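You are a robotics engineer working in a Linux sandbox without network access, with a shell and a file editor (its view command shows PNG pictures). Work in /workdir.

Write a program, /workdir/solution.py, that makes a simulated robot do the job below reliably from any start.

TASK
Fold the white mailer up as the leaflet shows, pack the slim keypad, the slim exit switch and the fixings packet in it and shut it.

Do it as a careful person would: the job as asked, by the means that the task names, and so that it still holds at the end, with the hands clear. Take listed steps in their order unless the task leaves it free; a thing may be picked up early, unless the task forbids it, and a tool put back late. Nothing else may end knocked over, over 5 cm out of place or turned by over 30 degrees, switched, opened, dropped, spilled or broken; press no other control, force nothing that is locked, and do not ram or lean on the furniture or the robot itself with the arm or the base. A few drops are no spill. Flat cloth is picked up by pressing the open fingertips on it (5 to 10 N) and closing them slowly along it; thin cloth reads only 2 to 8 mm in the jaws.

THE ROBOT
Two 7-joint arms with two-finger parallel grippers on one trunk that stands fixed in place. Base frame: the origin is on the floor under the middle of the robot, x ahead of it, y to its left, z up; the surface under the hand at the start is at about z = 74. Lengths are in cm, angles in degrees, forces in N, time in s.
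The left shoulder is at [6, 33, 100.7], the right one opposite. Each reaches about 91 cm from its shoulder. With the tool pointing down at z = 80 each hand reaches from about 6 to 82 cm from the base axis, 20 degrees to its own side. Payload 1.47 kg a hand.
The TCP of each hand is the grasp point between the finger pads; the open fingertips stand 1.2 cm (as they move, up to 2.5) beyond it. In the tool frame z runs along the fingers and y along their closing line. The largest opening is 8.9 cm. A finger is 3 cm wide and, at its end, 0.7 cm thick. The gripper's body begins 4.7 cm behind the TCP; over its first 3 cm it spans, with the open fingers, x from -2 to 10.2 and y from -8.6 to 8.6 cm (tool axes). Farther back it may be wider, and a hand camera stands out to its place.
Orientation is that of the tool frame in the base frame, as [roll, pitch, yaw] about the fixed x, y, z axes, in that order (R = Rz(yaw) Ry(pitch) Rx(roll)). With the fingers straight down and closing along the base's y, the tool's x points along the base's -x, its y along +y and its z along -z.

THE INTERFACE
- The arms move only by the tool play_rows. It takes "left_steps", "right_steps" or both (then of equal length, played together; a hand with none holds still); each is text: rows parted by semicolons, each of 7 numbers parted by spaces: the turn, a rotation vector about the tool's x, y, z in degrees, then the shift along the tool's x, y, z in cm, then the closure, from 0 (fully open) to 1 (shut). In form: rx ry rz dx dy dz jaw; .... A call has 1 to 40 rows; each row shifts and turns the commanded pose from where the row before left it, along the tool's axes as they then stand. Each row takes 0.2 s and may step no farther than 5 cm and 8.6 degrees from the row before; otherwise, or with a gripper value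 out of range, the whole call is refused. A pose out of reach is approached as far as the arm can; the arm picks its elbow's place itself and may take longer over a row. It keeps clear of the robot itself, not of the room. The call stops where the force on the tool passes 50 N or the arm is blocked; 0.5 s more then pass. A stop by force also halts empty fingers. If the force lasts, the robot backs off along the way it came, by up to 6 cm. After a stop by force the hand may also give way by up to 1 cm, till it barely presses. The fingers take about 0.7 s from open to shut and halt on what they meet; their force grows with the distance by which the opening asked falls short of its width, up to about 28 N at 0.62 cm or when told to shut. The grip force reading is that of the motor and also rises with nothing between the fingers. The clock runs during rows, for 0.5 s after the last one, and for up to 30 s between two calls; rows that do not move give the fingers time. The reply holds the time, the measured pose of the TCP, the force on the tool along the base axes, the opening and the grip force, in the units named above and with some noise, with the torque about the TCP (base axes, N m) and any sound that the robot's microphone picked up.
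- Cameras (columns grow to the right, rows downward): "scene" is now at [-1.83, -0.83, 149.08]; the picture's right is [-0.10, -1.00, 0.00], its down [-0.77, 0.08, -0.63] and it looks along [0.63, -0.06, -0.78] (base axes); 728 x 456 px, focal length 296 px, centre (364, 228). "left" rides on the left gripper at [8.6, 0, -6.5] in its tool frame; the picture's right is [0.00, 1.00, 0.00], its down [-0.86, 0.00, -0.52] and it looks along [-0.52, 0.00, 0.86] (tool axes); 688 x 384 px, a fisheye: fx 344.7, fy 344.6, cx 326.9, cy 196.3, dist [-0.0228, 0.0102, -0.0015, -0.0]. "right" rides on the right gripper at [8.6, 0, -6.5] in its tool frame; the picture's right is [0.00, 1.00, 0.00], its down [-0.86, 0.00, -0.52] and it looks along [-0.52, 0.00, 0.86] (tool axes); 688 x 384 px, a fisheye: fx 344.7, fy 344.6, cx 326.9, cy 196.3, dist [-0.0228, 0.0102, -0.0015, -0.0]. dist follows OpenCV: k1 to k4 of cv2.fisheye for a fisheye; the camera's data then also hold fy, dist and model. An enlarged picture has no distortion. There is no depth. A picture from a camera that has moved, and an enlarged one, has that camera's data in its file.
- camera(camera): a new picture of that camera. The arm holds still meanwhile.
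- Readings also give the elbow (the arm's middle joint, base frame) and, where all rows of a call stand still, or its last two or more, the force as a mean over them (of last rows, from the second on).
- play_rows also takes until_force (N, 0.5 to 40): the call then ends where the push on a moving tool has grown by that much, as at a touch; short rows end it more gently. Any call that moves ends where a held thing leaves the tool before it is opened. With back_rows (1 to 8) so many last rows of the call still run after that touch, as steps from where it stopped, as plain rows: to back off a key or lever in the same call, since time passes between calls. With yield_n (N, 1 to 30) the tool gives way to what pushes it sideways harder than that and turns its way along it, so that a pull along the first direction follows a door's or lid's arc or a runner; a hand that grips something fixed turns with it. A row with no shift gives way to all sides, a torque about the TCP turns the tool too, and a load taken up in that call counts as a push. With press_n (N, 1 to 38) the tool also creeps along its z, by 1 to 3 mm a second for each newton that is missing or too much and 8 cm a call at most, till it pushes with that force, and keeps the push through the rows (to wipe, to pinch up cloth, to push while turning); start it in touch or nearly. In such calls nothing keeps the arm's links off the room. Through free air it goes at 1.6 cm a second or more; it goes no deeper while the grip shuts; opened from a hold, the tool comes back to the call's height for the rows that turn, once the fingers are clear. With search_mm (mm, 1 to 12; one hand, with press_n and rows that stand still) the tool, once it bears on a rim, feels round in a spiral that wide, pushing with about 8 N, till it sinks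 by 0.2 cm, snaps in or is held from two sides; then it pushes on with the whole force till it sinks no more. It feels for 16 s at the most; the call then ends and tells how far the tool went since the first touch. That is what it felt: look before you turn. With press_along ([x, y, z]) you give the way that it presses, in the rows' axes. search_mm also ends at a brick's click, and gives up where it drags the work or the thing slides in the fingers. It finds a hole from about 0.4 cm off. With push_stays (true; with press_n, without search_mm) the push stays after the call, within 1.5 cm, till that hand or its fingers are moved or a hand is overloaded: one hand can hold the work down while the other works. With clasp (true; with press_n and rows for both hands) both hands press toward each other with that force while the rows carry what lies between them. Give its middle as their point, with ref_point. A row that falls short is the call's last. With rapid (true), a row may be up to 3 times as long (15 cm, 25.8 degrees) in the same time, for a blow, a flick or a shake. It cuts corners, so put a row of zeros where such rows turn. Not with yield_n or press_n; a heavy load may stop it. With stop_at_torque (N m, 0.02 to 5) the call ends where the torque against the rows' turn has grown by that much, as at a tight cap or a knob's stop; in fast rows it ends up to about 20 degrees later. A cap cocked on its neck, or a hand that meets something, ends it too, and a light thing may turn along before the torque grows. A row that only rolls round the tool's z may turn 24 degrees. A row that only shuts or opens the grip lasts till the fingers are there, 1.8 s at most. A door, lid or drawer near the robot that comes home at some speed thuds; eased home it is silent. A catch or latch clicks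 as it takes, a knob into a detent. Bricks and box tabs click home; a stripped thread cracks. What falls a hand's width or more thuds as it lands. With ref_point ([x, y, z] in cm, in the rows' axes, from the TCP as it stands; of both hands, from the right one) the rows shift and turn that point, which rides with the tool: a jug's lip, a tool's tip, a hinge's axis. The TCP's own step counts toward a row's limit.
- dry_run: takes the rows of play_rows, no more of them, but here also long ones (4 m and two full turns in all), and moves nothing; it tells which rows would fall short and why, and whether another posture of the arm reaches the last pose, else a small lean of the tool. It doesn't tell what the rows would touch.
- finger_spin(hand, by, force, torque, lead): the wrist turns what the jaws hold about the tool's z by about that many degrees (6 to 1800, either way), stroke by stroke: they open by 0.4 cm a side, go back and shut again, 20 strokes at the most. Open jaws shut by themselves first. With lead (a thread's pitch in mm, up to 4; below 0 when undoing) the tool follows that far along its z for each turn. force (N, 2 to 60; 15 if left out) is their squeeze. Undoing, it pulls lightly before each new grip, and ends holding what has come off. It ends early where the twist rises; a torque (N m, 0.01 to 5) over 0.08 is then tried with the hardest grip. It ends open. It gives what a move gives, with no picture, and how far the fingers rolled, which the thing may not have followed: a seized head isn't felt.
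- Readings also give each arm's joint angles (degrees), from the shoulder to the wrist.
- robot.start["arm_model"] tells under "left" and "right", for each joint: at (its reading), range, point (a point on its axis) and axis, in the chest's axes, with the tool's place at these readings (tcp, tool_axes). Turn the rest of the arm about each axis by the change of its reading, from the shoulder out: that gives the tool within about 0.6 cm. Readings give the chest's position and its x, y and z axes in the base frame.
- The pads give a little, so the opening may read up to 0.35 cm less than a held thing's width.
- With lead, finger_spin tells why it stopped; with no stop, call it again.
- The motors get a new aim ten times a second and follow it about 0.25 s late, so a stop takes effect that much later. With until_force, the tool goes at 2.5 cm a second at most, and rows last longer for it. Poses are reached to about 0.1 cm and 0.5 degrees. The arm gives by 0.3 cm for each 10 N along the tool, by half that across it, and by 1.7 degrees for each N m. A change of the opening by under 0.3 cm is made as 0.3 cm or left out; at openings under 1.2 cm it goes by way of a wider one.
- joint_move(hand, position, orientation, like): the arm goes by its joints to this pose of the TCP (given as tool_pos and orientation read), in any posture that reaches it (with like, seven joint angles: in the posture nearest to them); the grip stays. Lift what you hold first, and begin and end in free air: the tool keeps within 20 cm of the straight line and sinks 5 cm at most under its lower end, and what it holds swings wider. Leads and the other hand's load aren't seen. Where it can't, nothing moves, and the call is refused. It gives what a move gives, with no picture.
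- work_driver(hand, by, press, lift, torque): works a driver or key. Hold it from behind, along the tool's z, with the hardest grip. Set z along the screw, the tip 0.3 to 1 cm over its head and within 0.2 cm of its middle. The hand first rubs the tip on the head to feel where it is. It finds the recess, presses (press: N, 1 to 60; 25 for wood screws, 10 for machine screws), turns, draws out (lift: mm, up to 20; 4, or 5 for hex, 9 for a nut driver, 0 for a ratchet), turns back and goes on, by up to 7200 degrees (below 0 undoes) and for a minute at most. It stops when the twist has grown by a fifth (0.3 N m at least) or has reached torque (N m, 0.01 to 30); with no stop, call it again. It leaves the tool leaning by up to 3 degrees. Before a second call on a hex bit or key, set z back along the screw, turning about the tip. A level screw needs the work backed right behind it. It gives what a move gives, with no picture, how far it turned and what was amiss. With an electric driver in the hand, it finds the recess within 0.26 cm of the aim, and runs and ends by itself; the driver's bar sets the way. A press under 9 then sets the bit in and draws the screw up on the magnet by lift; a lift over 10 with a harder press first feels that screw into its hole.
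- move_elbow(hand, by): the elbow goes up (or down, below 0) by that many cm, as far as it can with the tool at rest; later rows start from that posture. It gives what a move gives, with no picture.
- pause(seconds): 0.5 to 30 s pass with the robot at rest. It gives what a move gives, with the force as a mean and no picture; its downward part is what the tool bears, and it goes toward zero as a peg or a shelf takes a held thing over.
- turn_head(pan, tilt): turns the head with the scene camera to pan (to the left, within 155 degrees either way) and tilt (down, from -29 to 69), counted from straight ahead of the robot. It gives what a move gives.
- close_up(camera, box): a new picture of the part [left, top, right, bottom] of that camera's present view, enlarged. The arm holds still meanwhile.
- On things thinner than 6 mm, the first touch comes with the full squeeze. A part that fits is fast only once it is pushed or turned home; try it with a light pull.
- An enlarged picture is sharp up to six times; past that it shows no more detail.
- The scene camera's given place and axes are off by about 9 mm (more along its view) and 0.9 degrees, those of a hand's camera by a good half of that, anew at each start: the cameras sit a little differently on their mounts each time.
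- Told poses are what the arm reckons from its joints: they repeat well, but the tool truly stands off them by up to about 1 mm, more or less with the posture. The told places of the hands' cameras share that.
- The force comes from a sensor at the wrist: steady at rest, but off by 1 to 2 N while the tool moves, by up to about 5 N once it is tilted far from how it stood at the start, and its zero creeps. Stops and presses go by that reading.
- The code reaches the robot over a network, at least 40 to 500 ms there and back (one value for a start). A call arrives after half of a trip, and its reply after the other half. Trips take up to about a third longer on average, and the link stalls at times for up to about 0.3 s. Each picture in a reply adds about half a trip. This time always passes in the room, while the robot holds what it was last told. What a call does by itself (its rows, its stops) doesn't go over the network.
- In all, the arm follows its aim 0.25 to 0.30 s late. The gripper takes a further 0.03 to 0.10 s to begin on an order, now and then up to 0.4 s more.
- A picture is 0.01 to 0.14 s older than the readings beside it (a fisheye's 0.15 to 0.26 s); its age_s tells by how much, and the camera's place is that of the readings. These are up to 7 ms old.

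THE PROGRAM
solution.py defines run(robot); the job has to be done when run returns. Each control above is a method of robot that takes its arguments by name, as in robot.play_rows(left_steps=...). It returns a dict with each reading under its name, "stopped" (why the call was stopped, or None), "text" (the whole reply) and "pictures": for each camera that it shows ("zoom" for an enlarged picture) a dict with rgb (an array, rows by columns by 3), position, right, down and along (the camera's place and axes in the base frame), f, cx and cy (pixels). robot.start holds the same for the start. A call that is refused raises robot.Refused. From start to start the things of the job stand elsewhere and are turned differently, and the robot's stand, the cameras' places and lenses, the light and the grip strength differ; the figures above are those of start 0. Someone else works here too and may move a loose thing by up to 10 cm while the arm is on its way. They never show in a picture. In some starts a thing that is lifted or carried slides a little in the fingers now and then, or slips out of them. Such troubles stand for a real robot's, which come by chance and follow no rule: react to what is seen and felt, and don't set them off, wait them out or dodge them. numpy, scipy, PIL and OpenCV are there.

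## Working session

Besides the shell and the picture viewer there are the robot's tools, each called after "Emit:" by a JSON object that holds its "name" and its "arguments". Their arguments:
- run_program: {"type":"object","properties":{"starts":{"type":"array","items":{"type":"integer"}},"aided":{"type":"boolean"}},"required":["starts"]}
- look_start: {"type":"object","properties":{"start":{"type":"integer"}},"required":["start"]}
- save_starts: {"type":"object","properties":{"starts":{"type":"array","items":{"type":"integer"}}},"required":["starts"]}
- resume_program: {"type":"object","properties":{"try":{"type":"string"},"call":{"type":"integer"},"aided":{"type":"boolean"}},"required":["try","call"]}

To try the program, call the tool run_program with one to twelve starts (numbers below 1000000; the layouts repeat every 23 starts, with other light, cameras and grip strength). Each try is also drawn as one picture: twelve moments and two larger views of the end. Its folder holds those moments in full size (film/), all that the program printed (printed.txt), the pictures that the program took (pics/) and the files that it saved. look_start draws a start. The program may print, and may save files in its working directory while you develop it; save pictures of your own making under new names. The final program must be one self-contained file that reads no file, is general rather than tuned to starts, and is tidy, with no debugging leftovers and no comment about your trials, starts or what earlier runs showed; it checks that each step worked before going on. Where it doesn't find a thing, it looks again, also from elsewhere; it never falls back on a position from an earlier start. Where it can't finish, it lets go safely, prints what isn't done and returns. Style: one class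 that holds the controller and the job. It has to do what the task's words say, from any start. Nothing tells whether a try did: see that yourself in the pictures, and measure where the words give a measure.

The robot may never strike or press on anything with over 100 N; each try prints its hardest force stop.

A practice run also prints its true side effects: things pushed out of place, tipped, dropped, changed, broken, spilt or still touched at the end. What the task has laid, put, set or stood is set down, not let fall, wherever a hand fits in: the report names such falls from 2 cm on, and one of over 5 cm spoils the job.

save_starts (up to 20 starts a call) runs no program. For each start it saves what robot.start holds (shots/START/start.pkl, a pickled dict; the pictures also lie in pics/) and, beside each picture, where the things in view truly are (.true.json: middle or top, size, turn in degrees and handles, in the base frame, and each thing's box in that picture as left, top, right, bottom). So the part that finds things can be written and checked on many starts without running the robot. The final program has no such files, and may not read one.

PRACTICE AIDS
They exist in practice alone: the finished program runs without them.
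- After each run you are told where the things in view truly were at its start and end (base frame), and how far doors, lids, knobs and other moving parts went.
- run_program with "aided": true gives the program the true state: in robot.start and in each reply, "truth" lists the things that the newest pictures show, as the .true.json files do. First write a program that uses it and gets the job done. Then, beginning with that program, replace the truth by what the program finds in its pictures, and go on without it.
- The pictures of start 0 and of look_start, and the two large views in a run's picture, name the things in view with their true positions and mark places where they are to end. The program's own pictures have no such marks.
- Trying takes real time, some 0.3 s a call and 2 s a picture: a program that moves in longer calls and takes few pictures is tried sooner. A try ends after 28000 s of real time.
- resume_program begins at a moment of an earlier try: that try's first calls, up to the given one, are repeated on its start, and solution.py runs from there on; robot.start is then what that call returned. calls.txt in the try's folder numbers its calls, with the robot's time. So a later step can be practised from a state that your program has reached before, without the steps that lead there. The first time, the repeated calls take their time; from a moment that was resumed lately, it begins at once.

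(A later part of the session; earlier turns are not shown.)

```bash
cd /workdir && sed -n 760,1083p prog.py
```

```text
        arc = [self.here(hand, (out * (cosd(a) - cosd(start)) + Z * (sind(a) - sind(start))) * length) for a in np.linspace(start, end, 4)[1:]]
        slope = start / 2 + end / 4
        self.move(hand, *arc, step=0.3, press_n=force, press_along=self.along(hand, -out * cosd(slope) - Z * sind(slope)))

    def lift_edge(self, hand, crease, out, length, x, force, height, dwell):
        """Raises the free edge of a panel that lies on the table, on the pad of one open finger."""
        outside = self.at(vec(*crease, 0.7) + out * (length + 0.8), lean(-out, 3), x, OPEN, out)
        self.transfer({hand: outside}, height)
        self.touch(hand, force=2.5)
        self.press(hand, force - 1, -out, rows=10)
        self.swing(hand, out, length, 0, 20, force)
        self.swing(hand, out, length, 20, 46, force)
        self.wait(dwell)
        self.shift(hand, out * 2.2 - Z * 1.2, step=1.0)
        return outside

    def raise_back(self):
        """Stands the tuck flap up, pinches it and leads the lid and the back wall over the base and back."""
        def carry(angle):
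            return self.at(vec(5.5, 6.15, 3.3) + (V * cosd(angle) + Z * sind(angle)) * (18.1 + 0.1 * sind(angle)), DOWN, U)

        def check():
            if not 0.15 < self.opening('right') < 0.7:
                raise Setback('the tuck flap is not in the fingers')
        self.transfer({'right': self.at((8, 24, 4), DOWN, U, OPEN)}, 12)
        self.hold_flat('left', (-2, 12.5), lean(U, 12), -U)
        self.measure()
        self.move('right', self.lift_edge('right', (5.5, 24.23), V, 5.5, U, 11, 2, 0.5), step=1.0)
        self.press('right', 7, -V, rows=8)
        self.swing('right', V, 5.5, 25, 45, 8)
        self.swing('right', V, 5.5, 45, 62, 8)
        self.move('right', self.at((5.5, 24.33, 3.6), DOWN, U, OPEN, V), step=0.5)
        self.move('right', *[self.at((5.5, 24.33, 3.3), DOWN, U, width, V) for width in np.linspace(OPEN, 0, 10)], carry(0), carry(0))
        check()
        self.edges = np.r_[SIDE_EDGES, FRONT_EDGES]
        self.hold_flat('left', (-18.7, 0), lean(U, 10), -U, height=3)
        self.measure()
        self.move('right', *[carry(angle) for angle in (*range(6, 137, 10), 143)], step=1.5)
        self.wait(20)
        check()
        self.move('right', *[carry(angle) for angle in range(135, 84, -10)], step=1.5)
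        self.move('right', *[self.here('right', width=5)] * 3, self.here('right', 5 * Z, 5))
        self.transfer({'left': self.at((-18, -6, 10), DOWN, -V)}, 8)
        self.move('right', self.at((24, 8, 26), DOWN, U, 7), self.at((24, -4, 14), DOWN, -V, 7))

    def raise_front(self):
        """Takes the overhanging front wall from below and leads it over the base and back."""
        def spot(angle):
            tilt = 22 * np.clip((130 - angle) / 60, 0, 1)
            z, radial = lean(V, tilt), -V * cosd(angle) + Z * sind(angle)
            if angle < 90 - tilt:
                edge = radial * 6.05 + z * np.interp(angle, (-12, 50), (3.0, 1.2))
            else:
                edge = radial * np.interp(angle, (70, 130), (4.85, 4.5))
            edge = edge + vec(-6, -6.15, 0.1) - 0.1 * (V * sind(angle) + Z * cosd(angle))
            return self.at(edge - 1.5 * (V * cosd(tilt) + Z * sind(tilt)), z, -V)
        self.measure()
        self.move('left', self.at((-8, -15, 8), lean(V, 15), -V), self.moved(spot(-12), 5 * Z - 1.5 * V))
        self.edges = SIDE_EDGES
        self.move('left', self.moved(spot(-12), -1.5 * V), step=1.5)
        self.move('left', *[spot(angle) for angle in (-12, -4, 4, 12, 20, *range(30, 141, 10), 145)], step=0.6, turn=3)
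        self.wait(20)
        self.move('left', *[spot(angle) for angle in range(130, 54, -15)], step=0.8, turn=4)
        self.move('left', self.here('left', (0, -1.5, 6)), self.at((-20, -3, 10), lean(U, 30), -V))
        if not self.sees(FOOT_EDGES):
            raise Setback('the front wall does not stand')
        self.edges = np.r_[SIDE_EDGES, FOOT_EDGES]

    def fold_ear(self, hand, end):
        """Sweeps in the ear of the back wall (end +1) or of the front wall (end -1) on the hand's side."""
        out = U * SIDE[hand]

        def spot(angle, gap=0.0):
            radial, push = out * cosd(angle) - V * end * sind(angle), -out * sind(angle) - V * end * cosd(angle)
            if end > 0:
                outward = np.interp(angle, (0, 25, 60, 90, 140), (50, 48, 28, 16, 14))
                forward = np.interp(angle, (0, 25, 60, 150), (-3, 0, 14, 18))
            else:
                outward = np.interp(angle, (0, 60, 100, 150), (0, 14, 16, 14))
                forward = np.interp(angle, (0, 60, 130), (12, 5, -9))
            radius = np.interp(angle, (0, 60, 90, 135), (4.3 if end > 0 else 3.6, 3.6, 4.2, 5.3))
            z = unit(DOWN - out * np.tan(np.radians(outward)) + V * np.tan(np.radians(forward)))
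            return self.pushing(out * 10 + vec(0, 6.3 * end, 1.6) + radial * radius, push, z, gap)
        if end > 0:
            self.move(hand, self.at(out * 20 + (0, -3, 10), lean(-out, 30), -V))
        self.measure()
        start = spot(0, 1.8)
        if end > 0:
            self.move(hand, self.moved(start, out * 5 + (0, -3, 3)), self.moved(start, out * 5 + 2 * Z), start)
        else:
            self.transfer({hand: start}, 8)
        self.move(hand, *[spot(angle) for angle in (*range(0, 121, 15), 133, 145)], step=0.7, turn=4)
        self.wait(8)
        self.shift(hand, -2.8 * end * V, step=0.5)
        self.shift(hand, out + 8 * Z)
        if not 0.15 < self.pinch(hand, 2.2 * end, 3.5) < 0.7:
            raise Setback('the ear has not stayed in')
        self.back_off(hand, 5)

    def pushing(self, point, direction, z, gap=0.0):
        """A waypoint with the side of the shut fingertips against a point of a panel."""
        frame = axes(z, -V)
        return self.at(point - direction * (1.5 * abs(frame[:, 0] @ direction) + 0.55 * abs(frame[:, 1] @ direction) + 0.1 + gap), z, -V)

    def raise_side(self, hand):
        """Lifts the edge of a side, slips a finger under it and stands it up."""
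        out = U * SIDE[hand]

        def scoop(u, height):
            return self.at(out * u + Z * height, lean(-out, 50), -V, OPEN, out)
        self.measure()
        self.edges = self.edges[self.edges[:, 0] @ out < 17]
        self.lift_edge(hand, out[:2] * 16.77, out, 6.3, -V, 8, 8, 3)
        self.move(hand, self.at(out * 24.3 + Z * 3, lean(-out, 5), -V, OPEN, out), scoop(24.3, 2), scoop(24, 0.72), step=1.5)
        self.move(hand, scoop(20.5, 0.72), step=0.6)
        self.move(hand, *[scoop(10.4 + (10.1 - a / 100) * cosd(a), 0.3 + (10.1 - a / 100) * sind(a)) for a in (10, 20, 30, 45, 60, 75, 92)], step=0.8)
        self.wait(5)
        self.move(hand, scoop(18, 7), scoop(25, 6), step=1.5)
        self.shift(hand, 4 * out + 3 * V)
        if self.wood_share(self.measure(), lattice((19.5, -5), (22.5, -3), 0.4) * (SIDE[hand], 1, 1)) < 0.4:
            raise Setback('the side does not stand')

    def roll_side(self, hand):
        """Rolls a standing side over the ears, squeezes it flat and presses its tabs into the base."""
        out = U * SIDE[hand]

        def lead(u, height, tilt=45):
            return self.at(out * u + Z * height, lean(-out, tilt), -V)

        def roll(angle):
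            return lead(10.32 - 1.55 * sind(angle), 6.3 + 1.55 * cosd(angle), np.interp(angle, (45, 100), (45, 0)))

        def astride(height, width, u=10):
            return self.at(out * u + Z * height, DOWN, -V, width)

        def squeeze(width, height=1.1):
            return astride(height, width, 10.48 - width / 2)
        self.move(hand, lead(26, 6.5))
        self.measure()
        self.anchor(OTHER[hand])
        self.move(hand, lead(17, 6.5), step=2)
        self.move(hand, lead(13, 7.4), lead(11.2, 7.7), step=1)
        self.move(hand, *[roll(angle) for angle in (10, 25, 45, 60, 75, 90, 100)], step=0.4, turn=4)
        self.press(hand, 11, rows=5)
        self.wait(12)
        self.move(hand, astride(7.4, 0, 8.8), *[astride(7.4, width, 8.8 + width / 10) for width in range(1, 7)], step=0.5)
        self.move(hand, astride(5, 6, 9.4), squeeze(4.2, 3.7), squeeze(4.2), step=0.4)
        self.move(hand, *[squeeze(width) for width in np.linspace(4.2, 1.3, 11)], squeeze(1.3), squeeze(1.3))
        for _ in range(3):
            if self.opening(hand) > 2.5:
                raise Setback('the side has not rolled in')
            self.move(hand, *[astride(1.1, 0.85)] * 6)
            self.press(hand, 32, rows=10)
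            self.move(hand, *[astride(0.6, 1.1)] * 6, *[astride(0.6, 1.5)] * 6, *[astride(1, 4)] * 3, astride(9, 4), astride(9, 0), astride(7.2, 0))
            self.touch(hand, force=4)
            self.press(hand, 12, rows=6)
            self.press(hand, 25, rows=6)
            self.shift(hand, 3 * Z)
            if self.clicked:
                break
            self.pinch(hand, 0, 1.1)
        else:
            raise Setback('the tabs do not click home')
        self.move(hand, self.at(out * 24 + 14 * Z, DOWN, -V, 4))
        rim = RIM_EDGES[RIM_EDGES[:, 0] @ out > 0]
        if not self.sees(rim):
            raise Setback('the rolled side has sprung open')
        self.edges = np.r_[self.edges, rim]

    def fold_wing(self, hand):
        out = U * SIDE[hand]
        z = lean(-out, 55)

        def spot(angle, gap=0.0):
            radial, push = out * cosd(angle) - V * sind(angle), -out * sind(angle) - V * cosd(angle)
            return self.pushing(out * 9.22 + (0, 6.25, 11.2) + radial * np.interp(angle, (0, 60, 90, 140), (4.2, 3.3, 3.9, 5.2)), push, z, gap)
        self.move(hand, self.at(out * 22 + (0, 0, 14), lean(-out, 30), -V))
        self.measure()
        self.move(hand, self.at(out * 19 + (0, 9.5, 12), z, -V), spot(0, 1.6))
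        self.move(hand, *[spot(angle) for angle in range(0, 151, 15)], step=0.7)
        self.wait(6)
        self.move(hand, *[spot(angle) for angle in range(135, 59, -15)], self.at(out * 18 + 14 * Z, lean(-out, 30), -V), step=1.2)
        self.move(hand, self.at(out * 26 + (0, -3, 12), lean(-out, 30), -V))
        if self.wood_share(self.measure(), [out * u + (0, 6.25, height) for u in np.arange(12, 13.9, 0.3) for height in np.arange(12, 15, 0.3)]) < 0.4:
            raise Setback('the wing has not stayed in')

    def fold_flap(self):
        """Pinches the tuck flap and folds it well over while the lid leans back."""
        def grip(lid, flap, width=0.0, radius=3.3):
            return self.at(vec(-2.5, 6.15, 6.2) + 12 * ray(lid) + radius * ray(lid + flap), -ray(lid + flap), U, width)
        self.move('right', self.at((18, 2, 26), DOWN, U, 6), grip(0, 0, 6, 7.5), grip(0, 0, 6))
        self.move('right', *[grip(0, 0, width) for width in (5, 4, 3, 2, 1, 0, 0, 0)])
        self.move('right', *[grip(*a) for a in ((-10, 10), (-20, 25), (-30, 45), (-40, 65), (-50, 85), (-55, 105), (-60, 120), (-60, 140))], step=1.5, turn=5)
        self.wait(15)
        if not 0.15 < self.opening('right') < 0.7:
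            raise Setback('the tuck flap is not in the fingers')
        self.move('right', grip(-50, 120), grip(-40, 100), grip(-30, 84), step=1.5, turn=5)
        self.move('right', *[grip(-30, 84, 3)] * 3, grip(-30, 84, 3, 9))

    def shut_lid(self):
        """The rear finger brings the lid down while the front finger steers the flap in behind the front wall."""
        def spot(lid, back, width=OPEN):
            return self.at(vec(2.8, 6.15, 6.2) + (12 - back) * ray(lid) + 0.1 * ray(lid - 90) + V * back * max(0, -sind(lid)), DOWN, U, width, V)

        def steer(lid, back, flap):
            return spot(lid, back, back * sind(lid) + max(0.45, 0.1 + back * cosd(lid) * np.tan(np.radians(180 - lid - flap))))
        self.measure()
        self.move('right', self.at((2.8, 2, 25), lean(V, 30), U, OPEN), self.moved(spot(-32, 2), 2 * V + 7.5 * Z), self.moved(spot(-32, 2), 2 * V))
        self.move('right', *[spot(*a) for a in ((-32, 2), (-15, 2), (0, 2), (15, 2.4), (30, 3.2), (45, 4.7), (55, 6))], step=1.0)
        self.move('right', *[steer(*a) for a in ((55, 6, 90), (55, 6, 100), (55, 6, 106), (60, 6.5, 107), (64, 7, 107), (68, 7, 107), (74, 7, 107))], step=0.3)
        self.move('right', spot(79, 6, 7.2), spot(84, 4, 7.2), spot(88, 1.6, 7.2), step=0.5)
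        self.press('right', 7, rows=8)
        self.shift('right', 4 * Z, step=0.5)
        self.move('right', self.here('right', 13 * U), self.at((15, -4.5, 7.3), DOWN, U), step=2)
        self.wait(3)
        if self.move('right', self.at((4, -4.5, 7.3), DOWN, U), step=0.5, until_force=3):
            raise Setback('the lid stands ajar')
        self.shift('right', 6 * Z, step=1.5)

    # ------------------------------------------------------------ the job

    def prepare(self):
        """Clears the way, slides the blank to the table's edge and calibrates the cameras on it."""
        for _ in range(16):
            if self.clear_table() or self.slide_blank():
                continue
            if self.calibrated:
                return self.settle_posture('left', 'right')
            self.calibrate()
        raise Setback('the mailer does not come to its place')

    def steps(self):
        """The job in its order: what is done, how the mailer is held meanwhile, and the action with its arguments."""
        return [('laying out the blank', None, self.prepare),
                ('raising the back wall', None, self.raise_back),
                ('raising the front wall', (self.hold_base, 'right'), self.raise_front),
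                ('folding the left back ear', (self.hold_base, 'right'), self.fold_ear, 'left', 1),
                ('folding the left front ear', (self.hold_base, 'right'), self.fold_ear, 'left', -1),
                ('folding the right back ear', (self.hold_base, 'left'), self.fold_ear, 'right', 1),
                ('folding the right front ear', (self.hold_base, 'left'), self.fold_ear, 'right', -1),
                ('raising the right side', (self.hold_base, 'left'), self.raise_side, 'right'),
                ('rolling the right side in', (self.hold_side, 'left'), self.roll_side, 'right'),
                ('raising the left side', (self.hold_side, 'right'), self.raise_side, 'left'),
                ('rolling the left side in', (self.hold_side, 'right'), self.roll_side, 'left'),
                ('packing the keypad', None, self.pack, 'keypad', -3.3),
                ('packing the exit switch', None, self.pack, 'exit switch', 3.3),
                ('packing the fixings packet', None, self.pack, 'fixings packet', 0),
                ('folding the left wing', (self.hold_rim, 'right'), self.fold_wing, 'left'),
                ('folding the right wing', (self.hold_rim, 'left'), self.fold_wing, 'right'),
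                ('folding the tuck flap', (self.hold_rim, 'left'), self.fold_flap),
                ('shutting the lid', (self.hold_rim, 'left'), self.shut_lid),
                ('clearing the hands', None, self.aside, 'left', 'right')]

    def change_hold(self, hold):
        """Takes a new hold before giving up the old one, unless the same hand is needed."""
        old, self.holder = self.holder, hold
        if old == hold:
            return
        if old and not (hold and hold[1] != old[1]):
            self.back_off(old[1])
            old = None
        if hold:
            hold[0](hold[1])
        if old:
            self.back_off(old[1])

    def put_back(self):
        name, waypoint = self.origin
        side = SIDE[self.carrier]
        u, _, height = self.tip(self.carrier)
        if abs(u) < 20:
            self.move(self.carrier, self.here(self.carrier, (0, 0, 8.5 - height)), self.here(self.carrier, (20 * side - u, 0, 8.5 - height)), step=2)
        self.transfer({self.carrier: self.moved(waypoint, 3 * Z)}, 8)
        self.set_down(self.carrier, name, waypoint)

    def retreat(self):
        """Sets down what is carried and takes both hands away, each as far as it can go."""
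        moves = [(self.put_back,)] if self.carrier else []
        moves += [(move, hand) for move in (self.back_off, self.rise, self.settle_posture, self.aside) for hand in ('right', 'left')]
        for move, *arguments in moves:
            try:
                move(*arguments)
            except (Setback, self.robot.Refused) as trouble:
                print('While drawing back: %s.' % trouble)
            self.carrier = self.holder = None

    def rise(self, hand):
        self.shift(hand, Z * max(0, 26 - self.tip(hand)[2]), step=2.5)

    def find_again(self, action):
        """Finds the mailer anew after a setback; a flat one is brought back to its place."""
        if not self.calibrated:
            self.take(self.robot.turn_head(pan=6 if self.scene['along'][1] < 0 else -6, tilt=50))
            self.scene = self.robot.camera(camera='scene')['pictures']['scene']
        elif len(self.edges) < len(BLANK_EDGES):
            self.pose = search(self.table_picture(), self.fixes['scene'], self.edges, self.pose)
            self.measure()
        elif action != self.prepare:
            self.prepare()

    def attempt(self, what, hold, action, *arguments):
        self.clicked = False
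        for again in range(TRIES):
            try:
                if again:
                    self.find_again(action)
                self.change_hold(hold)
                action(*arguments)
                return True
            except (Setback, self.robot.Refused) as trouble:
                print('Setback in %s: %s.' % (what, trouble))
                self.retreat()
        return False

    def run(self):
        steps = self.steps()
        self.settle_posture('left', 'right')
        while steps and self.attempt(*steps[0]):
            steps.pop(0)
        print('Not done: %s.' % ', '.join(step[0] for step in steps) if steps else 'The mailer is folded, packed and shut.')


def run(robot):
    MailerJob(robot).run()
```

```bash
cd /workdir && cat dev.py lg.sh ex.sh summ.py showm.py; ls runs | tail -20
```

```text
"""Development wrapper: logs every call against the truth."""
import sys,pickle,traceback,os,time,hashlib
import numpy as np
import prog
from prog import *
np.set_printoptions(suppress=True,precision=2,linewidth=200)
LOC={'white mailer':(0,0),'left inner wall':(-20.08,0),'right inner wall':(20.08,0),'left outer wall':(-13.37,0),'right outer wall':(13.37,0),'left wall top':(-16.77,0),'right wall top':(16.77,0)}
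def short(n): return ''.join(w[0] for w in n.split()).upper()
class Spy:
    def __init__(s,robot,dev): s.r=robot; s.dev=dev; s.start=robot.start; s.Refused=robot.Refused; s.n=0
    def __getattr__(s,name):
        f=getattr(s.r,name)
        def call(**k):
            s.n+=1
            r=f(**k); s.dev.saw(name,k,r); return r
        return call
class Dev(MailerJob):
    def __init__(s,robot,state=None):
        s.T={}; s.logf=open('log.txt','w'); s.last=''; s.pics=[]; s.base=0
        s.note(robot.start)
        super().__init__(Spy(robot,s) if 'pictures' in robot.start and 'scene' in robot.start['pictures'] else s.fake(robot))
        if state: s.restore(*state)
    def fake(s,robot):
        spy=Spy(robot,s); spy.start=dict(robot.start,pictures=robot.camera(camera='scene')['pictures']); return spy
    KEEP=('width','fixes','pose','edges','calibrated','carrier','clicked','bench','origin')
    def restore(s,run,call):
        S=pickle.load(open('/workdir/runs/%s/states.pkl'%run,'rb')); s.__dict__.update(S[call]); s.base=call
        if s.holder: s.holder=(getattr(s,s.holder[0]),s.holder[1])
        for h in SIDE:
            if abs(s.width[h]-s.opening(h))>0.7: s.width[h]=min(s.opening(h),OPEN)
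    def note(s,r):
        s.fresh={t['name'].replace('white mailer ',''):t for t in r.get('truth') or []}
        for n,t in s.fresh.items():
            if n in s.T and (n=='white mailer' or n.split()[0] in('slim','fixings')) and not (getattr(s,'carrier',None) and n.endswith(s.origin[0])):
                d=np.linalg.norm(vec(*t['centre'])-s.T[n]['centre'])
                if d>1.5: s.log('   JUMP',n,s.T[n]['centre'],'->',t['centre'],'yaw',t['yaw'],'tilt',t.get('tilt'))
        s.T.update(s.fresh)
    def true_pose(s):
        T=s.fresh
        if 'white mailer' not in T: return None
        m=T['white mailer']; c=vec(*m['centre'][:2]); est=[]
        for a,b in (('left outer wall','right outer wall'),('left wall top','right wall top'),('left inner wall','right inner wall')):
            if a in T and b in T:
                d=vec(*T[b]['centre'][:2])-T[a]['centre'][:2]; est.append((np.degrees(np.arctan2(d[1],d[0])),np.linalg.norm(d)**2))
        y=m['yaw']+(np.average([wrap(e[0]-m['yaw']) for e in est],weights=[e[1] for e in est]) if est else 0)
        return vec(*c,y)
    def log(s,*a): print(*a,file=s.logf,flush=True)
    def where(s):
        fr=[f for f in traceback.extract_stack() if f.filename.endswith('prog.py') and f.name not in ('run','move','move_both','shift','take','<dictcomp>','attempt','<lambda>')]
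        return '/'.join(f.name for f in fr[-2:])+':%d'%(fr[-1].lineno if fr else 0)
    def saw(s,name,k,r):
        s.note(r)
        if not hasattr(s,'now'): return
        n=s.base+s.robot.n
        if 'left_tool_pos' not in r:
            if name in('close_up','camera'): s.pics.append((n,s.where(),list(r['pictures'].values())[0],s.true_pose(),s.pose.copy(),dict(s.fixes),s.edges))
            return
        s.now=r
        hands=[h for h in SIDE if h+'_steps' in k or k.get('hand')==h] or list(SIDE)
        f=lambda v,d=1:' '.join('%.*f'%(d,x) for x in v)
        tp=s.true_pose(); keep=s.pose
        if tp is not None: s.pose=tp
        line=' '.join('%s[%s] F[%s] w%.2f g%.0f'%(h[0].upper(),f(s.tip(h)),f(s.force(h)),s.opening(h),r[h+'_grasp_force']) for h in hands); s.pose=keep
        ang=' '.join('%s=%.0f'%(short(m),x['now']) for m,x in sorted(s.fresh.items()) if 'now' in x and abs(x['now'])>2 and abs(x['now']-90)>2.5)
        if getattr(s,'exact',0): ang=' '.join('%s=%.1f'%(short(m),x['now']) for m,x in sorted(s.fresh.items()) if 'now' in x and abs(x['now'])>0.4)
        extra=[l[:150] for l in r['text'].split('\n') if l.startswith('heard') or 'out of reach' in l]
        if r['stopped'] and 'as much as was asked' not in r['stopped']: extra.append('STOP '+r['stopped'][:90])
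        q=' q'+' '.join(f(r[h+'_joint angles'],0) for h in hands)
        s.log(n,'t%.0f'%r['time_s'],s.where(),line,'M',f(tp) if tp is not None else '',ang,*extra,'|',q)
        s.pending=n
    def snapshot(s):
        if not hasattr(s,'states'): s.states={}
        s.states[s.base+s.robot.n]={k:(v.copy() if hasattr(v,'copy') else v) for k,v in s.__dict__.items() if k in s.KEEP}
        s.states[s.base+s.robot.n]['holder']=s.holder and (s.holder[0].__name__,s.holder[1])
    def move_both(s,*a,**k):
        try: return super().move_both(*a,**k)
        finally: s.snapshot()
    def wait(s,t): super().wait(t); s.snapshot()
    def report(s,tag,ok=True):
        tp=s.true_pose()
        if tp is not None:
            e=(s.pose-tp)[:2]@turn_z(tp[2])[:2,:2]
            s.log('   SEE',s.where(),tag,'' if ok else 'FAILED','err u %.2f v %.2f yaw %.1f'%(*e,wrap(s.pose[2]-tp[2])))
    def measure(s):
        old=s.pose; ok=False
        try: r=super().measure(); ok=s.pose is not old; return r
        finally: s.report('measure',ok)
    def attempt(s,what,*a):
        s.snapshot(); s.log('STEP',what,'@',s.base+s.robot.n); return super().attempt(what,*a)
    def retreat(s): s.log('RETREAT',repr(sys.exc_info()[1])[:150]); super().retreat()
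    def wood_share(s,p,pts):
        r=super().wood_share(p,pts)
        if r>0.02: s.log('   WOOD',s.where(),'%.2f'%r)
        return r
    def offset_in_hand(s,hand,name):
        t=[t for n,t in s.T.items() if n.endswith(name)]
        if t: s.log('   INHAND true',(vec(*t[0]['centre'])-placed((0,0,0),s.pose))@turn_z(s.pose[2])-s.tip(hand),'yaw',wrap(t[0]['yaw']-s.pose[2]),'tilt',t[0].get('tilt'))
        r=super().offset_in_hand(hand,name); s.log('   INHAND seen %.2f'%r); return r
    def start_at(s,name):
        steps=s.steps(); k=[i for i,x in enumerate(steps) if name in x[0]][0]; return steps[k:]
    def anchor(s,h): super().anchor(h); s.report('anchor')
    def survey_blank(s,p):
        r=super().survey_blank(p); s.report('survey bench %s'%s.bench); return r
    def calibrate(s):
        super().calibrate(); s.report('calibrated')
    def finish(s):
        pickle.dump(getattr(s,'states',{}),open('states.pkl','wb')); pickle.dump(s.pics,open('pics.pkl','wb'))
def drive(robot,body,state=None):
    d=Dev(robot,state)
    try: body(d)
    except Exception as e:
        print('FAILED',repr(e)[:200],' < '.join('%s:%d'%(f.name,f.lineno) for f in traceback.extract_tb(e.__traceback__)[::-1][:6]))
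    finally: d.finish()
def resume(robot,run,step,last=None):
    import re
    call=[int(l.split('@')[1]) for l in open('/workdir/runs/%s/log.txt'%run) if l.startswith('STEP') and step in l][0]
    def body(d):
        for st in d.start_at(step):
            if not d.attempt(*st): print('gave up',st[0]); return
            if last and last in st[0]: return
    drive(robot,body,(run,call))
#!/bin/bash
# lg.sh run from-regex to-regex [grep]
cut -d'|' -f1 /workdir/runs/$1/log.txt | sed -n "/$2/,/$3/{p;/$3/q}" | grep -E "${4:-.}" | sed -E 's/ (BW|FW|LBE|LFE|RBE|RFE)=(7|8)[0-9]//g; s/ t[0-9]+ [a-z_]+\// /; s/STOP stopped in row ([0-9]+) .*held thing.*/held\1/' | cut -c1-150
#!/bin/bash
# ex.sh run [grep]
cut -d'|' -f1 /workdir/runs/$1/log.txt | grep -E "${2:-.}" | sed -E 's/ (LBE|LFE|RBE|RFE|TF|L)=[-0-9.]+//g; s/ t[0-9]+ ([a-z_]+\/)?/ /; s/STOP stopped in row ([0-9]+) .*held thing.*/held\1/; s/ M [-0-9. ]+ / /' | cut -c1-170
"""summ.py RUN : key lines per try"""
import sys,glob,re
def ang(l,k):
    m=re.search(r' %s=(-?\d+)'%k,l); return m.group(1) if m else '.'
for d in sorted(glob.glob(f'/workdir/runs/{sys.argv[1]}*'),key=lambda p:int(p.split('start')[-1].split('_')[0])):
    try: L=open(d+'/log.txt').read().split('\n')
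    except FileNotFoundError: continue
    L=[l.split('|')[0] for l in L if l]
    def find(p): return [l for l in L if re.search(p,l)]
    def after(p,k,n=1):
        out=[]
        for i,l in enumerate(L):
            if re.search(p,l):
                nx=[x for x in L[i+1:] if x[0].isdigit()]
                out.append('/'.join(ang(l,q)+'>'+(ang(nx[n-1],q) if len(nx)>=n else '') for q in k if ang(l,q)!='.'))
        return ' '.join(out)
    cal=find('calibrated')
    see=[tuple(map(float,re.findall(r'-?\d+\.\d+',l.split('err')[1]))) for l in find('SEE.*(measure|anchor)')]
    w=[max(see,key=lambda e:abs(e[k]))[k] for k in range(3)] if see else ''
    print('##',d.split('/')[-1],[l for l in L if l[0].isdigit()][-1].split()[:3],'cal',cal[0].split('err')[1] if cal else '-','worst',w,'measfail',len(find('measure FAILED')),'strokes',len(find('slide_blank/transfer')),'parks',len(find('clear_table/set_down'))//2)
    print('   BW',' '.join(ang(l,'BW') for l in find('raise_back:')[-6:]),'FW',after('raise_front/wait',['FW']),'ears',' '.join(after('fold_ear/wait',[k]).split()[0] if after('fold_ear/wait',[k]).split() else '-' for k in ('LBE','LFE','RBE','RFE')),
      'OW',after('raise_side/wait',['ROW','LOW']),'rollF',[max([float(np) for l in find('roll_side:.* %s\\['%h) for np in re.findall(r'\d+\.\d',re.search(r'F\[(.*?)\]',l).group(1))] or [0]) for h in 'RL'],
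      'clicks',[l.split()[2].split('/')[0][:9]+'*%d'%l.count('click') for l in find('click')],'wings',after('fold_wing/wait',['LLW','RLW']),'flap',after('fold_flap/wait',['TF'],2))
    for i,l in enumerate(L):
        if re.search('STOP (?!.*held thing)|out of reach|thud|RETREAT|JUMP',l):
            nx=next((x for x in L[i:] if x[0].isdigit()),'')
            if 'JUMP' in l and re.search('slide_blank|spread',nx): continue
            print('   !',l[:240],('<'+' '.join(nx.split()[:3])) if not l[0].isdigit() else '')
    print('   wood',[l.split()[1].split('/')[0][-9:]+l.split()[2] for l in find('WOOD')],'inhand',[re.sub(r'.*true \[ *\S+ +(\S+).*',r'\1',l).replace('   INHAND seen ','s') for l in find('INHAND')])
    print('   end',[ang(l,'L') for l in find('shut_lid|aside')[-7:]],[l for l in L if l[0].isdigit()][-1].split(' M ')[-1][:90])
    p=open(d+'/printed.txt').read().strip()
    if p: print('   P',p[-300:])
import pickle,sys,numpy as np,cv2
from prog import *
def draw(p,w=620):
    n,where,pic,true,pose,fixes,edges=p
    im=np.ascontiguousarray(pic['rgb'].copy())
    for ps,col in ((true,(0,255,0)),(pose,(255,0,0))):
        if ps is None: continue
        for x,y in project(pic,placed(edges[:,0],ps),fixes['scene']): cv2.circle(im,(int(round(x)),int(round(y))),1,col,-1)
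    cv2.putText(im,'%d %s'%(n,where[:12]),(5,18),0,0.6,(255,255,0),1)
    return cv2.resize(im,(w,int(w*im.shape[0]/im.shape[1])),interpolation=cv2.INTER_AREA)
if __name__=='__main__':
    P=pickle.load(open(f'runs/{sys.argv[1]}/pics.pkl','rb'))
    ims=[draw(p) for p in P if p[0] in map(int,sys.argv[2:])]
    h=max(i.shape[0] for i in ims); ims=[np.pad(i,((0,h-i.shape[0]),(0,0),(0,0))) for i in ims]
    if len(ims)%2: ims.append(ims[0]*0)
    cv2.imwrite('pics/s.png',np.vstack([np.hstack(ims[i:i+2]) for i in range(0,len(ims),2)])[...,::-1])
042_start9
043_start1
043_start14
043_start17
043_start19
043_start2
043_start9
044_start1
045_start1
046_start1
047_start1
048_start1
049_start1
050_start1
051_start25
051_start26
051_start27
051_start29
051_start37
051_start42
```

```bash
cd /workdir && ./lg.sh 051_start27 'STEP raising the front' 'STEP folding the left back' | head -70; echo; ./lg.sh 051_start42 'STEP raising the front' 'STEP folding the left back' | head -30; echo;  ./lg.sh 051_start26 'STEP raising the front' 'STEP folding the left back' | head -30
```

```text
STEP raising the front wall @ 116
117 transfer:435 R[8.5 2.0 8.0] F[0.2 -0.6 0.8] w6.97 g0 M 42.9 -8.2 -87.3 
   SEE hold_base/hold_flat:712 measure  err u 0.04 v -0.02 yaw 0.2
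119 transfer:435 R[8.6 2.1 1.0] F[0.1 -0.6 0.5] w6.97 g0 M 42.9 -8.2 -87.2 
120 touch:411 R[8.5 2.1 0.3] F[0.6 -0.9 1.0] w6.99 g0 M 42.9 -8.2 -87.3 
121 press:418 R[8.4 2.1 0.2] F[3.6 -12.6 31.7] w7.57 g15 M 43.0 -8.2 -87.4 
   SEE raise_front:816 measure  err u 0.00 v -0.05 yaw 0.1
123 t303 raise_front:817 L[-5.8 -14.0 0.4] F[-0.2 0.0 -0.1] w0.00 g22 M 43.0 -8.2 -87.4 
124 t305 raise_front:819 L[-6.0 -13.8 -4.6] F[-0.3 -0.4 0.0] w0.00 g23 M 43.0 -8.2 -87.4 
   JUMP white mailer [43.0, -8.2, 74.1] -> [45.2, -7.8, 74.1] yaw -96.0 tilt 0
125 t313 raise_front:820 L[-4.6 -7.3 2.9] F[-0.8 -4.5 3.2] w0.00 g23 M 45.2 -7.8 -96.5 FW=102 
126 wait:340 L[-4.4 -7.9 2.8] F[-1.1 -2.4 0.4] w0.00 g23 R[8.5 1.5 -2.1] F[0.6 1.6 9.4] w7.73 g4 M 45.7 -7.9 -99.0 
127 t337 raise_front:822 L[-3.0 -14.2 3.3] F[-0.4 -0.2 0.0] w0.00 g23 M 45.7 -7.9 -99.0 FW=54 
128 t340 raise_front:823 L[-18.1 -9.8 10.0] F[-0.4 -0.2 -0.3] w0.00 g23 M 45.7 -7.9 -99.2 FW=54 
   WOOD sees/measure:533 0.50
   SEE raise_front/sees:539 measure FAILED err u 0.74 v -2.66 yaw 12.0
RETREAT Setback('the mailer has moved')
130 back_off:756 R[8.6 1.1 1.4] F[0.4 -0.4 0.4] w7.08 g0 M 45.6 -7.9 -99.3 FW=54 held6
131 back_off:756 R[8.6 1.5 7.6] F[0.3 -0.8 0.3] w6.97 g0 M 45.6 -7.9 -99.3 FW=54 
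132 back_off:756 L[-22.7 -10.6 18.8] F[-0.3 -0.1 -0.3] w4.49 g0 M 45.6 -7.9 -99.0 FW=54 
133 rise:1047 R[8.5 1.5 26.0] F[0.3 -0.4 0.5] w6.97 g0 M 45.6 -7.9 -99.0 
134 rise:1047 L[-22.7 -10.5 26.1] F[-0.4 -0.2 -0.1] w4.49 g0 M 45.6 -7.9 -99.0 FW=54 
135 transfer:435 R[26.0 2.7 26.1] F[0.3 -0.5 0.1] w8.88 g0 M 45.6 -7.9 -99.3  
136 settle_posture:445 R[23.7 4.3 25.8] F[0.3 -0.2 0.2] w8.88 g0 M 45.6 -7.9 -99.3  
137 transfer:435 L[-41.1 -8.4 25.9] F[0.0 -0.2 -0.1] w8.83 g0 M 45.6 -7.9 -99.3 FW=54 
138 settle_posture:445 L[-39.5 -6.0 25.8] F[-0.1 0.1 -0.2] w8.83 g0 M 45.6 -7.9 -99.3 
139 transfer:435 R[45.4 -4.3 24.9] F[0.2 -0.6 0.4] w8.88 g0 M 45.6 -7.9 -99.3  
140 transfer:435 L[-57.3 -20.9 25.0] F[-0.1 -0.3 0.0] w8.83 g0 M 45.6 -7.9 -99.0  
141 transfer:435 L[-57.3 -20.8 25.0] F[-0.1 -0.1 0.0] w8.83 g0 R[45.4 -4.6 24.9] F[-0.0 -0.5 0.2] w8.88 g0 M 45.6 -7.9 -99.0  
   SEE find_again:1056 measure  err u 0.04 v -0.05 yaw -0.2
144 transfer:435 R[8.6 1.9 8.0] F[0.1 -0.8 0.5] w6.99 g0 M 45.6 -7.9 -99.0 FW=54 
   SEE hold_base/hold_flat:712 measure  err u 0.04 v -0.04 yaw -0.2
146 transfer:435 R[8.6 1.9 1.0] F[0.4 -0.3 0.5] w6.99 g0 M 45.6 -7.9 -99.0 FW=54 
147 touch:411 R[8.5 2.0 0.3] F[0.2 -0.3 1.1] w6.99 g1 M 45.6 -7.9 -99.0 FW=54 
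148 press:418 R[8.3 2.0 0.2] F[6.2 -8.2 33.1] w7.57 g16 M 45.6 -7.9 -99.3 FW=54 
   SEE raise_front:816 measure  err u 0.04 v -0.03 yaw 0.1
150 t384 raise_front:817 L[-6.0 -13.8 0.4] F[-0.1 -0.2 0.0] w0.00 g22 M 45.6 -7.9 -99.3 FW=54 
151 t386 raise_front:819 L[-5.9 -13.9 -4.6] F[-0.2 -0.2 0.2] w0.00 g23 M 45.6 -7.9 -99.3 FW=54 
152 t394 raise_front:820 L[-5.8 -4.4 3.1] F[-0.7 -6.4 7.6] w0.00 g21 M 45.7 -7.9 -99.5 FW=139 LFE=-7 RFE=-7 
153 wait:340 L[-5.8 -4.4 3.1] F[-0.8 -4.6 6.4] w0.00 g22 R[8.3 1.9 0.2] F[5.9 -7.3 35.5] w7.64 g18 M 45.8 -7.9 -99.5 FW=140 LFE=-11 RFE=-11 
154 t418 raise_front:822 L[-6.0 -10.8 3.0] F[-0.1 -0.4 -0.1] w0.00 g22 M 45.8 -7.9 -99.7 
155 t420 raise_front:823 L[-20.0 -3.4 9.9] F[-0.2 -0.2 -0.1] w0.00 g23 M 45.8 -7.9 -99.5 
   SEE raise_front/sees:539 measure  err u 0.00 v -0.09 yaw 0.1
STEP folding the left back ear @ 156

STEP raising the front wall @ 164
165 transfer:435 R[8.5 1.9 8.1] F[-0.0 0.5 -0.5] w6.99 g0 M 43.4 -6.0 -90.9 
   SEE hold_base/hold_flat:712 measure  err u 0.02 v -0.14 yaw -0.1
167 transfer:435 R[8.5 1.8 1.0] F[0.1 0.7 -0.5] w6.99 g0 M 43.4 -6.0 -90.9 
168 touch:411 R[8.5 1.8 0.4] F[0.3 0.7 0.3] w7.05 g0 M 43.4 -6.0 -90.9 
169 press:418 R[8.4 1.9 0.2] F[3.9 -12.1 31.3] w7.85 g16 M 43.4 -6.0 -90.9 
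   SEE raise_front:816 measure  err u 0.03 v -0.12 yaw -0.1
171 t423 raise_front:817 L[-6.0 -13.9 0.3] F[0.4 -0.2 -0.4] w0.00 g18 M 43.4 -6.0 -90.9 
172 t424 raise_front:819 L[-6.0 -14.0 -4.5] F[0.5 -0.9 -0.4] w0.00 g18 M 43.4 -6.0 -91.1 
   JUMP white mailer [43.4, -6.0, 74.1] -> [46.2, -5.6, 74.1] yaw -103.0 tilt 0
173 t433 raise_front:820 L[-3.8 -7.9 2.8] F[0.2 -2.7 0.4] w0.00 g18 M 46.2 -5.6 -103.1 
174 wait:340 L[-3.8 -8.0 2.8] F[-0.5 -2.6 0.2] w0.00 g18 R[8.8 1.4 -2.0] F[-0.3 2.2 9.9] w8.01 g5 M 46.2 -5.6 -103.4 
175 t457 raise_front:822 L[-2.3 -14.5 3.3] F[0.8 -0.2 -0.3] w0.00 g17 M 46.3 -5.6 -103.8 FW=47 
176 t460 raise_front:823 L[-17.6 -10.1 10.1] F[0.1 -0.4 -0.3] w0.00 g18 M 46.3 -5.6 -103.9 FW=47 
   WOOD sees/measure:533 0.54
   SEE raise_front/sees:539 measure FAILED err u 1.14 v -2.83 yaw 12.9
RETREAT Setback('the mailer has moved')
178 back_off:756 R[8.9 1.1 1.6] F[0.2 0.6 -0.4] w7.12 g0 M 46.2 -5.7 -104.1 FW=47 held6
179 back_off:756 R[8.7 1.4 7.7] F[0.1 0.7 -0.2] w6.99 g0 M 46.2 -5.7 -104.1 FW=47 
180 back_off:756 L[-22.1 -11.1 18.9] F[0.3 -0.2 -0.8] w4.47 g0 M 46.2 -5.7 -104.0 FW=47 
181 rise:1047 R[8.7 1.4 26.0] F[-0.2 0.8 -0.4] w6.99 g0 M 46.2 -5.7 -104.0 
182 rise:1047 L[-22.3 -11.0 25.9] F[0.5 -0.4 -0.5] w4.47 g0 M 46.2 -5.7 -104.0 FW=47 
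183 transfer:435 R[28.0 4.8 26.0] F[0.0 0.7 -0.4] w8.89 g0 M 46.2 -5.7 -104.1  
184 settle_posture:445 R[25.6 6.2 25.8] F[0.3 0.3 -0.1] w8.89 g0 M 46.2 -5.7 -104.1  
185 transfer:435 L[-38.0 -11.8 26.1] F[0.3 -0.2 -0.4] w8.89 g0 M 46.2 -5.7 -104.1 
186 settle_posture:445 L[-36.5 -9.4 25.7] F[0.8 0.0 -0.6] w8.89 g0 M 46.2 -5.7 -104.1  
187 transfer:435 R[47.9 -0.6 25.1] F[0.1 0.7 0.1] w8.89 g0 M 46.2 -5.7 -104.1  
188 transfer:435 L[-53.1 -25.8 25.1] F[0.6 -0.2 -0.3] w8.89 g0 M 46.2 -5.7 -104.0  
189 transfer:435 L[-53.0 -25.8 25.0] F[0.6 -0.2 -0.5] w8.89 g0 R[47.9 -0.6 25.0] F[0.2 0.6 -0.2] w8.89 g0 M 46.2 -5.7 -104.0  
   SEE find_again:1056 measure  err u 0.06 v -0.11 yaw -0.3

STEP raising the front wall @ 141
142 transfer:435 R[8.6 2.2 8.0] F[0.0 -0.9 0.5] w7.04 g0 M 42.6 -7.0 -91.7 
   SEE hold_base/hold_flat:712 measure  err u 0.15 v -0.12 yaw -0.0
144 transfer:435 R[8.7 1.9 1.0] F[0.0 -0.7 0.0] w7.04 g0 M 42.6 -7.0 -91.7 
145 touch:411 R[8.6 1.9 0.3] F[0.0 -0.3 1.0] w7.04 g0 M 42.6 -7.0 -91.7 
146 press:418 R[8.5 1.9 0.2] F[3.7 -12.5 34.0] w7.48 g16 M 42.6 -7.0 -91.6 
   SEE raise_front:816 measure  err u 0.12 v -0.09 yaw -0.2
148 t371 raise_front:817 L[-5.8 -14.0 0.4] F[-0.0 0.1 0.0] w0.00 g21 M 42.7 -7.0 -91.7 
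149 t373 raise_front:819 L[-5.8 -14.0 -4.6] F[-0.1 -0.1 0.2] w0.00 g21 M 42.7 -7.0 -91.7 
150 t382 raise_front:820 L[-5.5 -5.2 3.0] F[0.5 -2.6 4.4] w0.00 g20 M 43.4 -6.9 -93.4 FW=133 
151 wait:340 L[-5.4 -5.1 3.0] F[0.6 -2.0 3.6] w0.00 g20 R[8.7 1.9 0.2] F[3.6 -6.2 35.8] w7.64 g18 M 43.4 -6.8 -93.4 FW=134 
152 t405 raise_front:822 L[-5.4 -11.7 3.1] F[-0.0 0.2 -0.1] w0.00 g21 M 43.4 -6.8 -93.4 
153 t408 raise_front:823 L[-19.5 -4.5 10.0] F[-0.1 0.2 0.1] w0.00 g20 M 43.4 -6.8 -93.4 
   SEE raise_front/sees:539 measure  err u 0.17 v -0.12 yaw -0.0
STEP folding the left back ear @ 154
```

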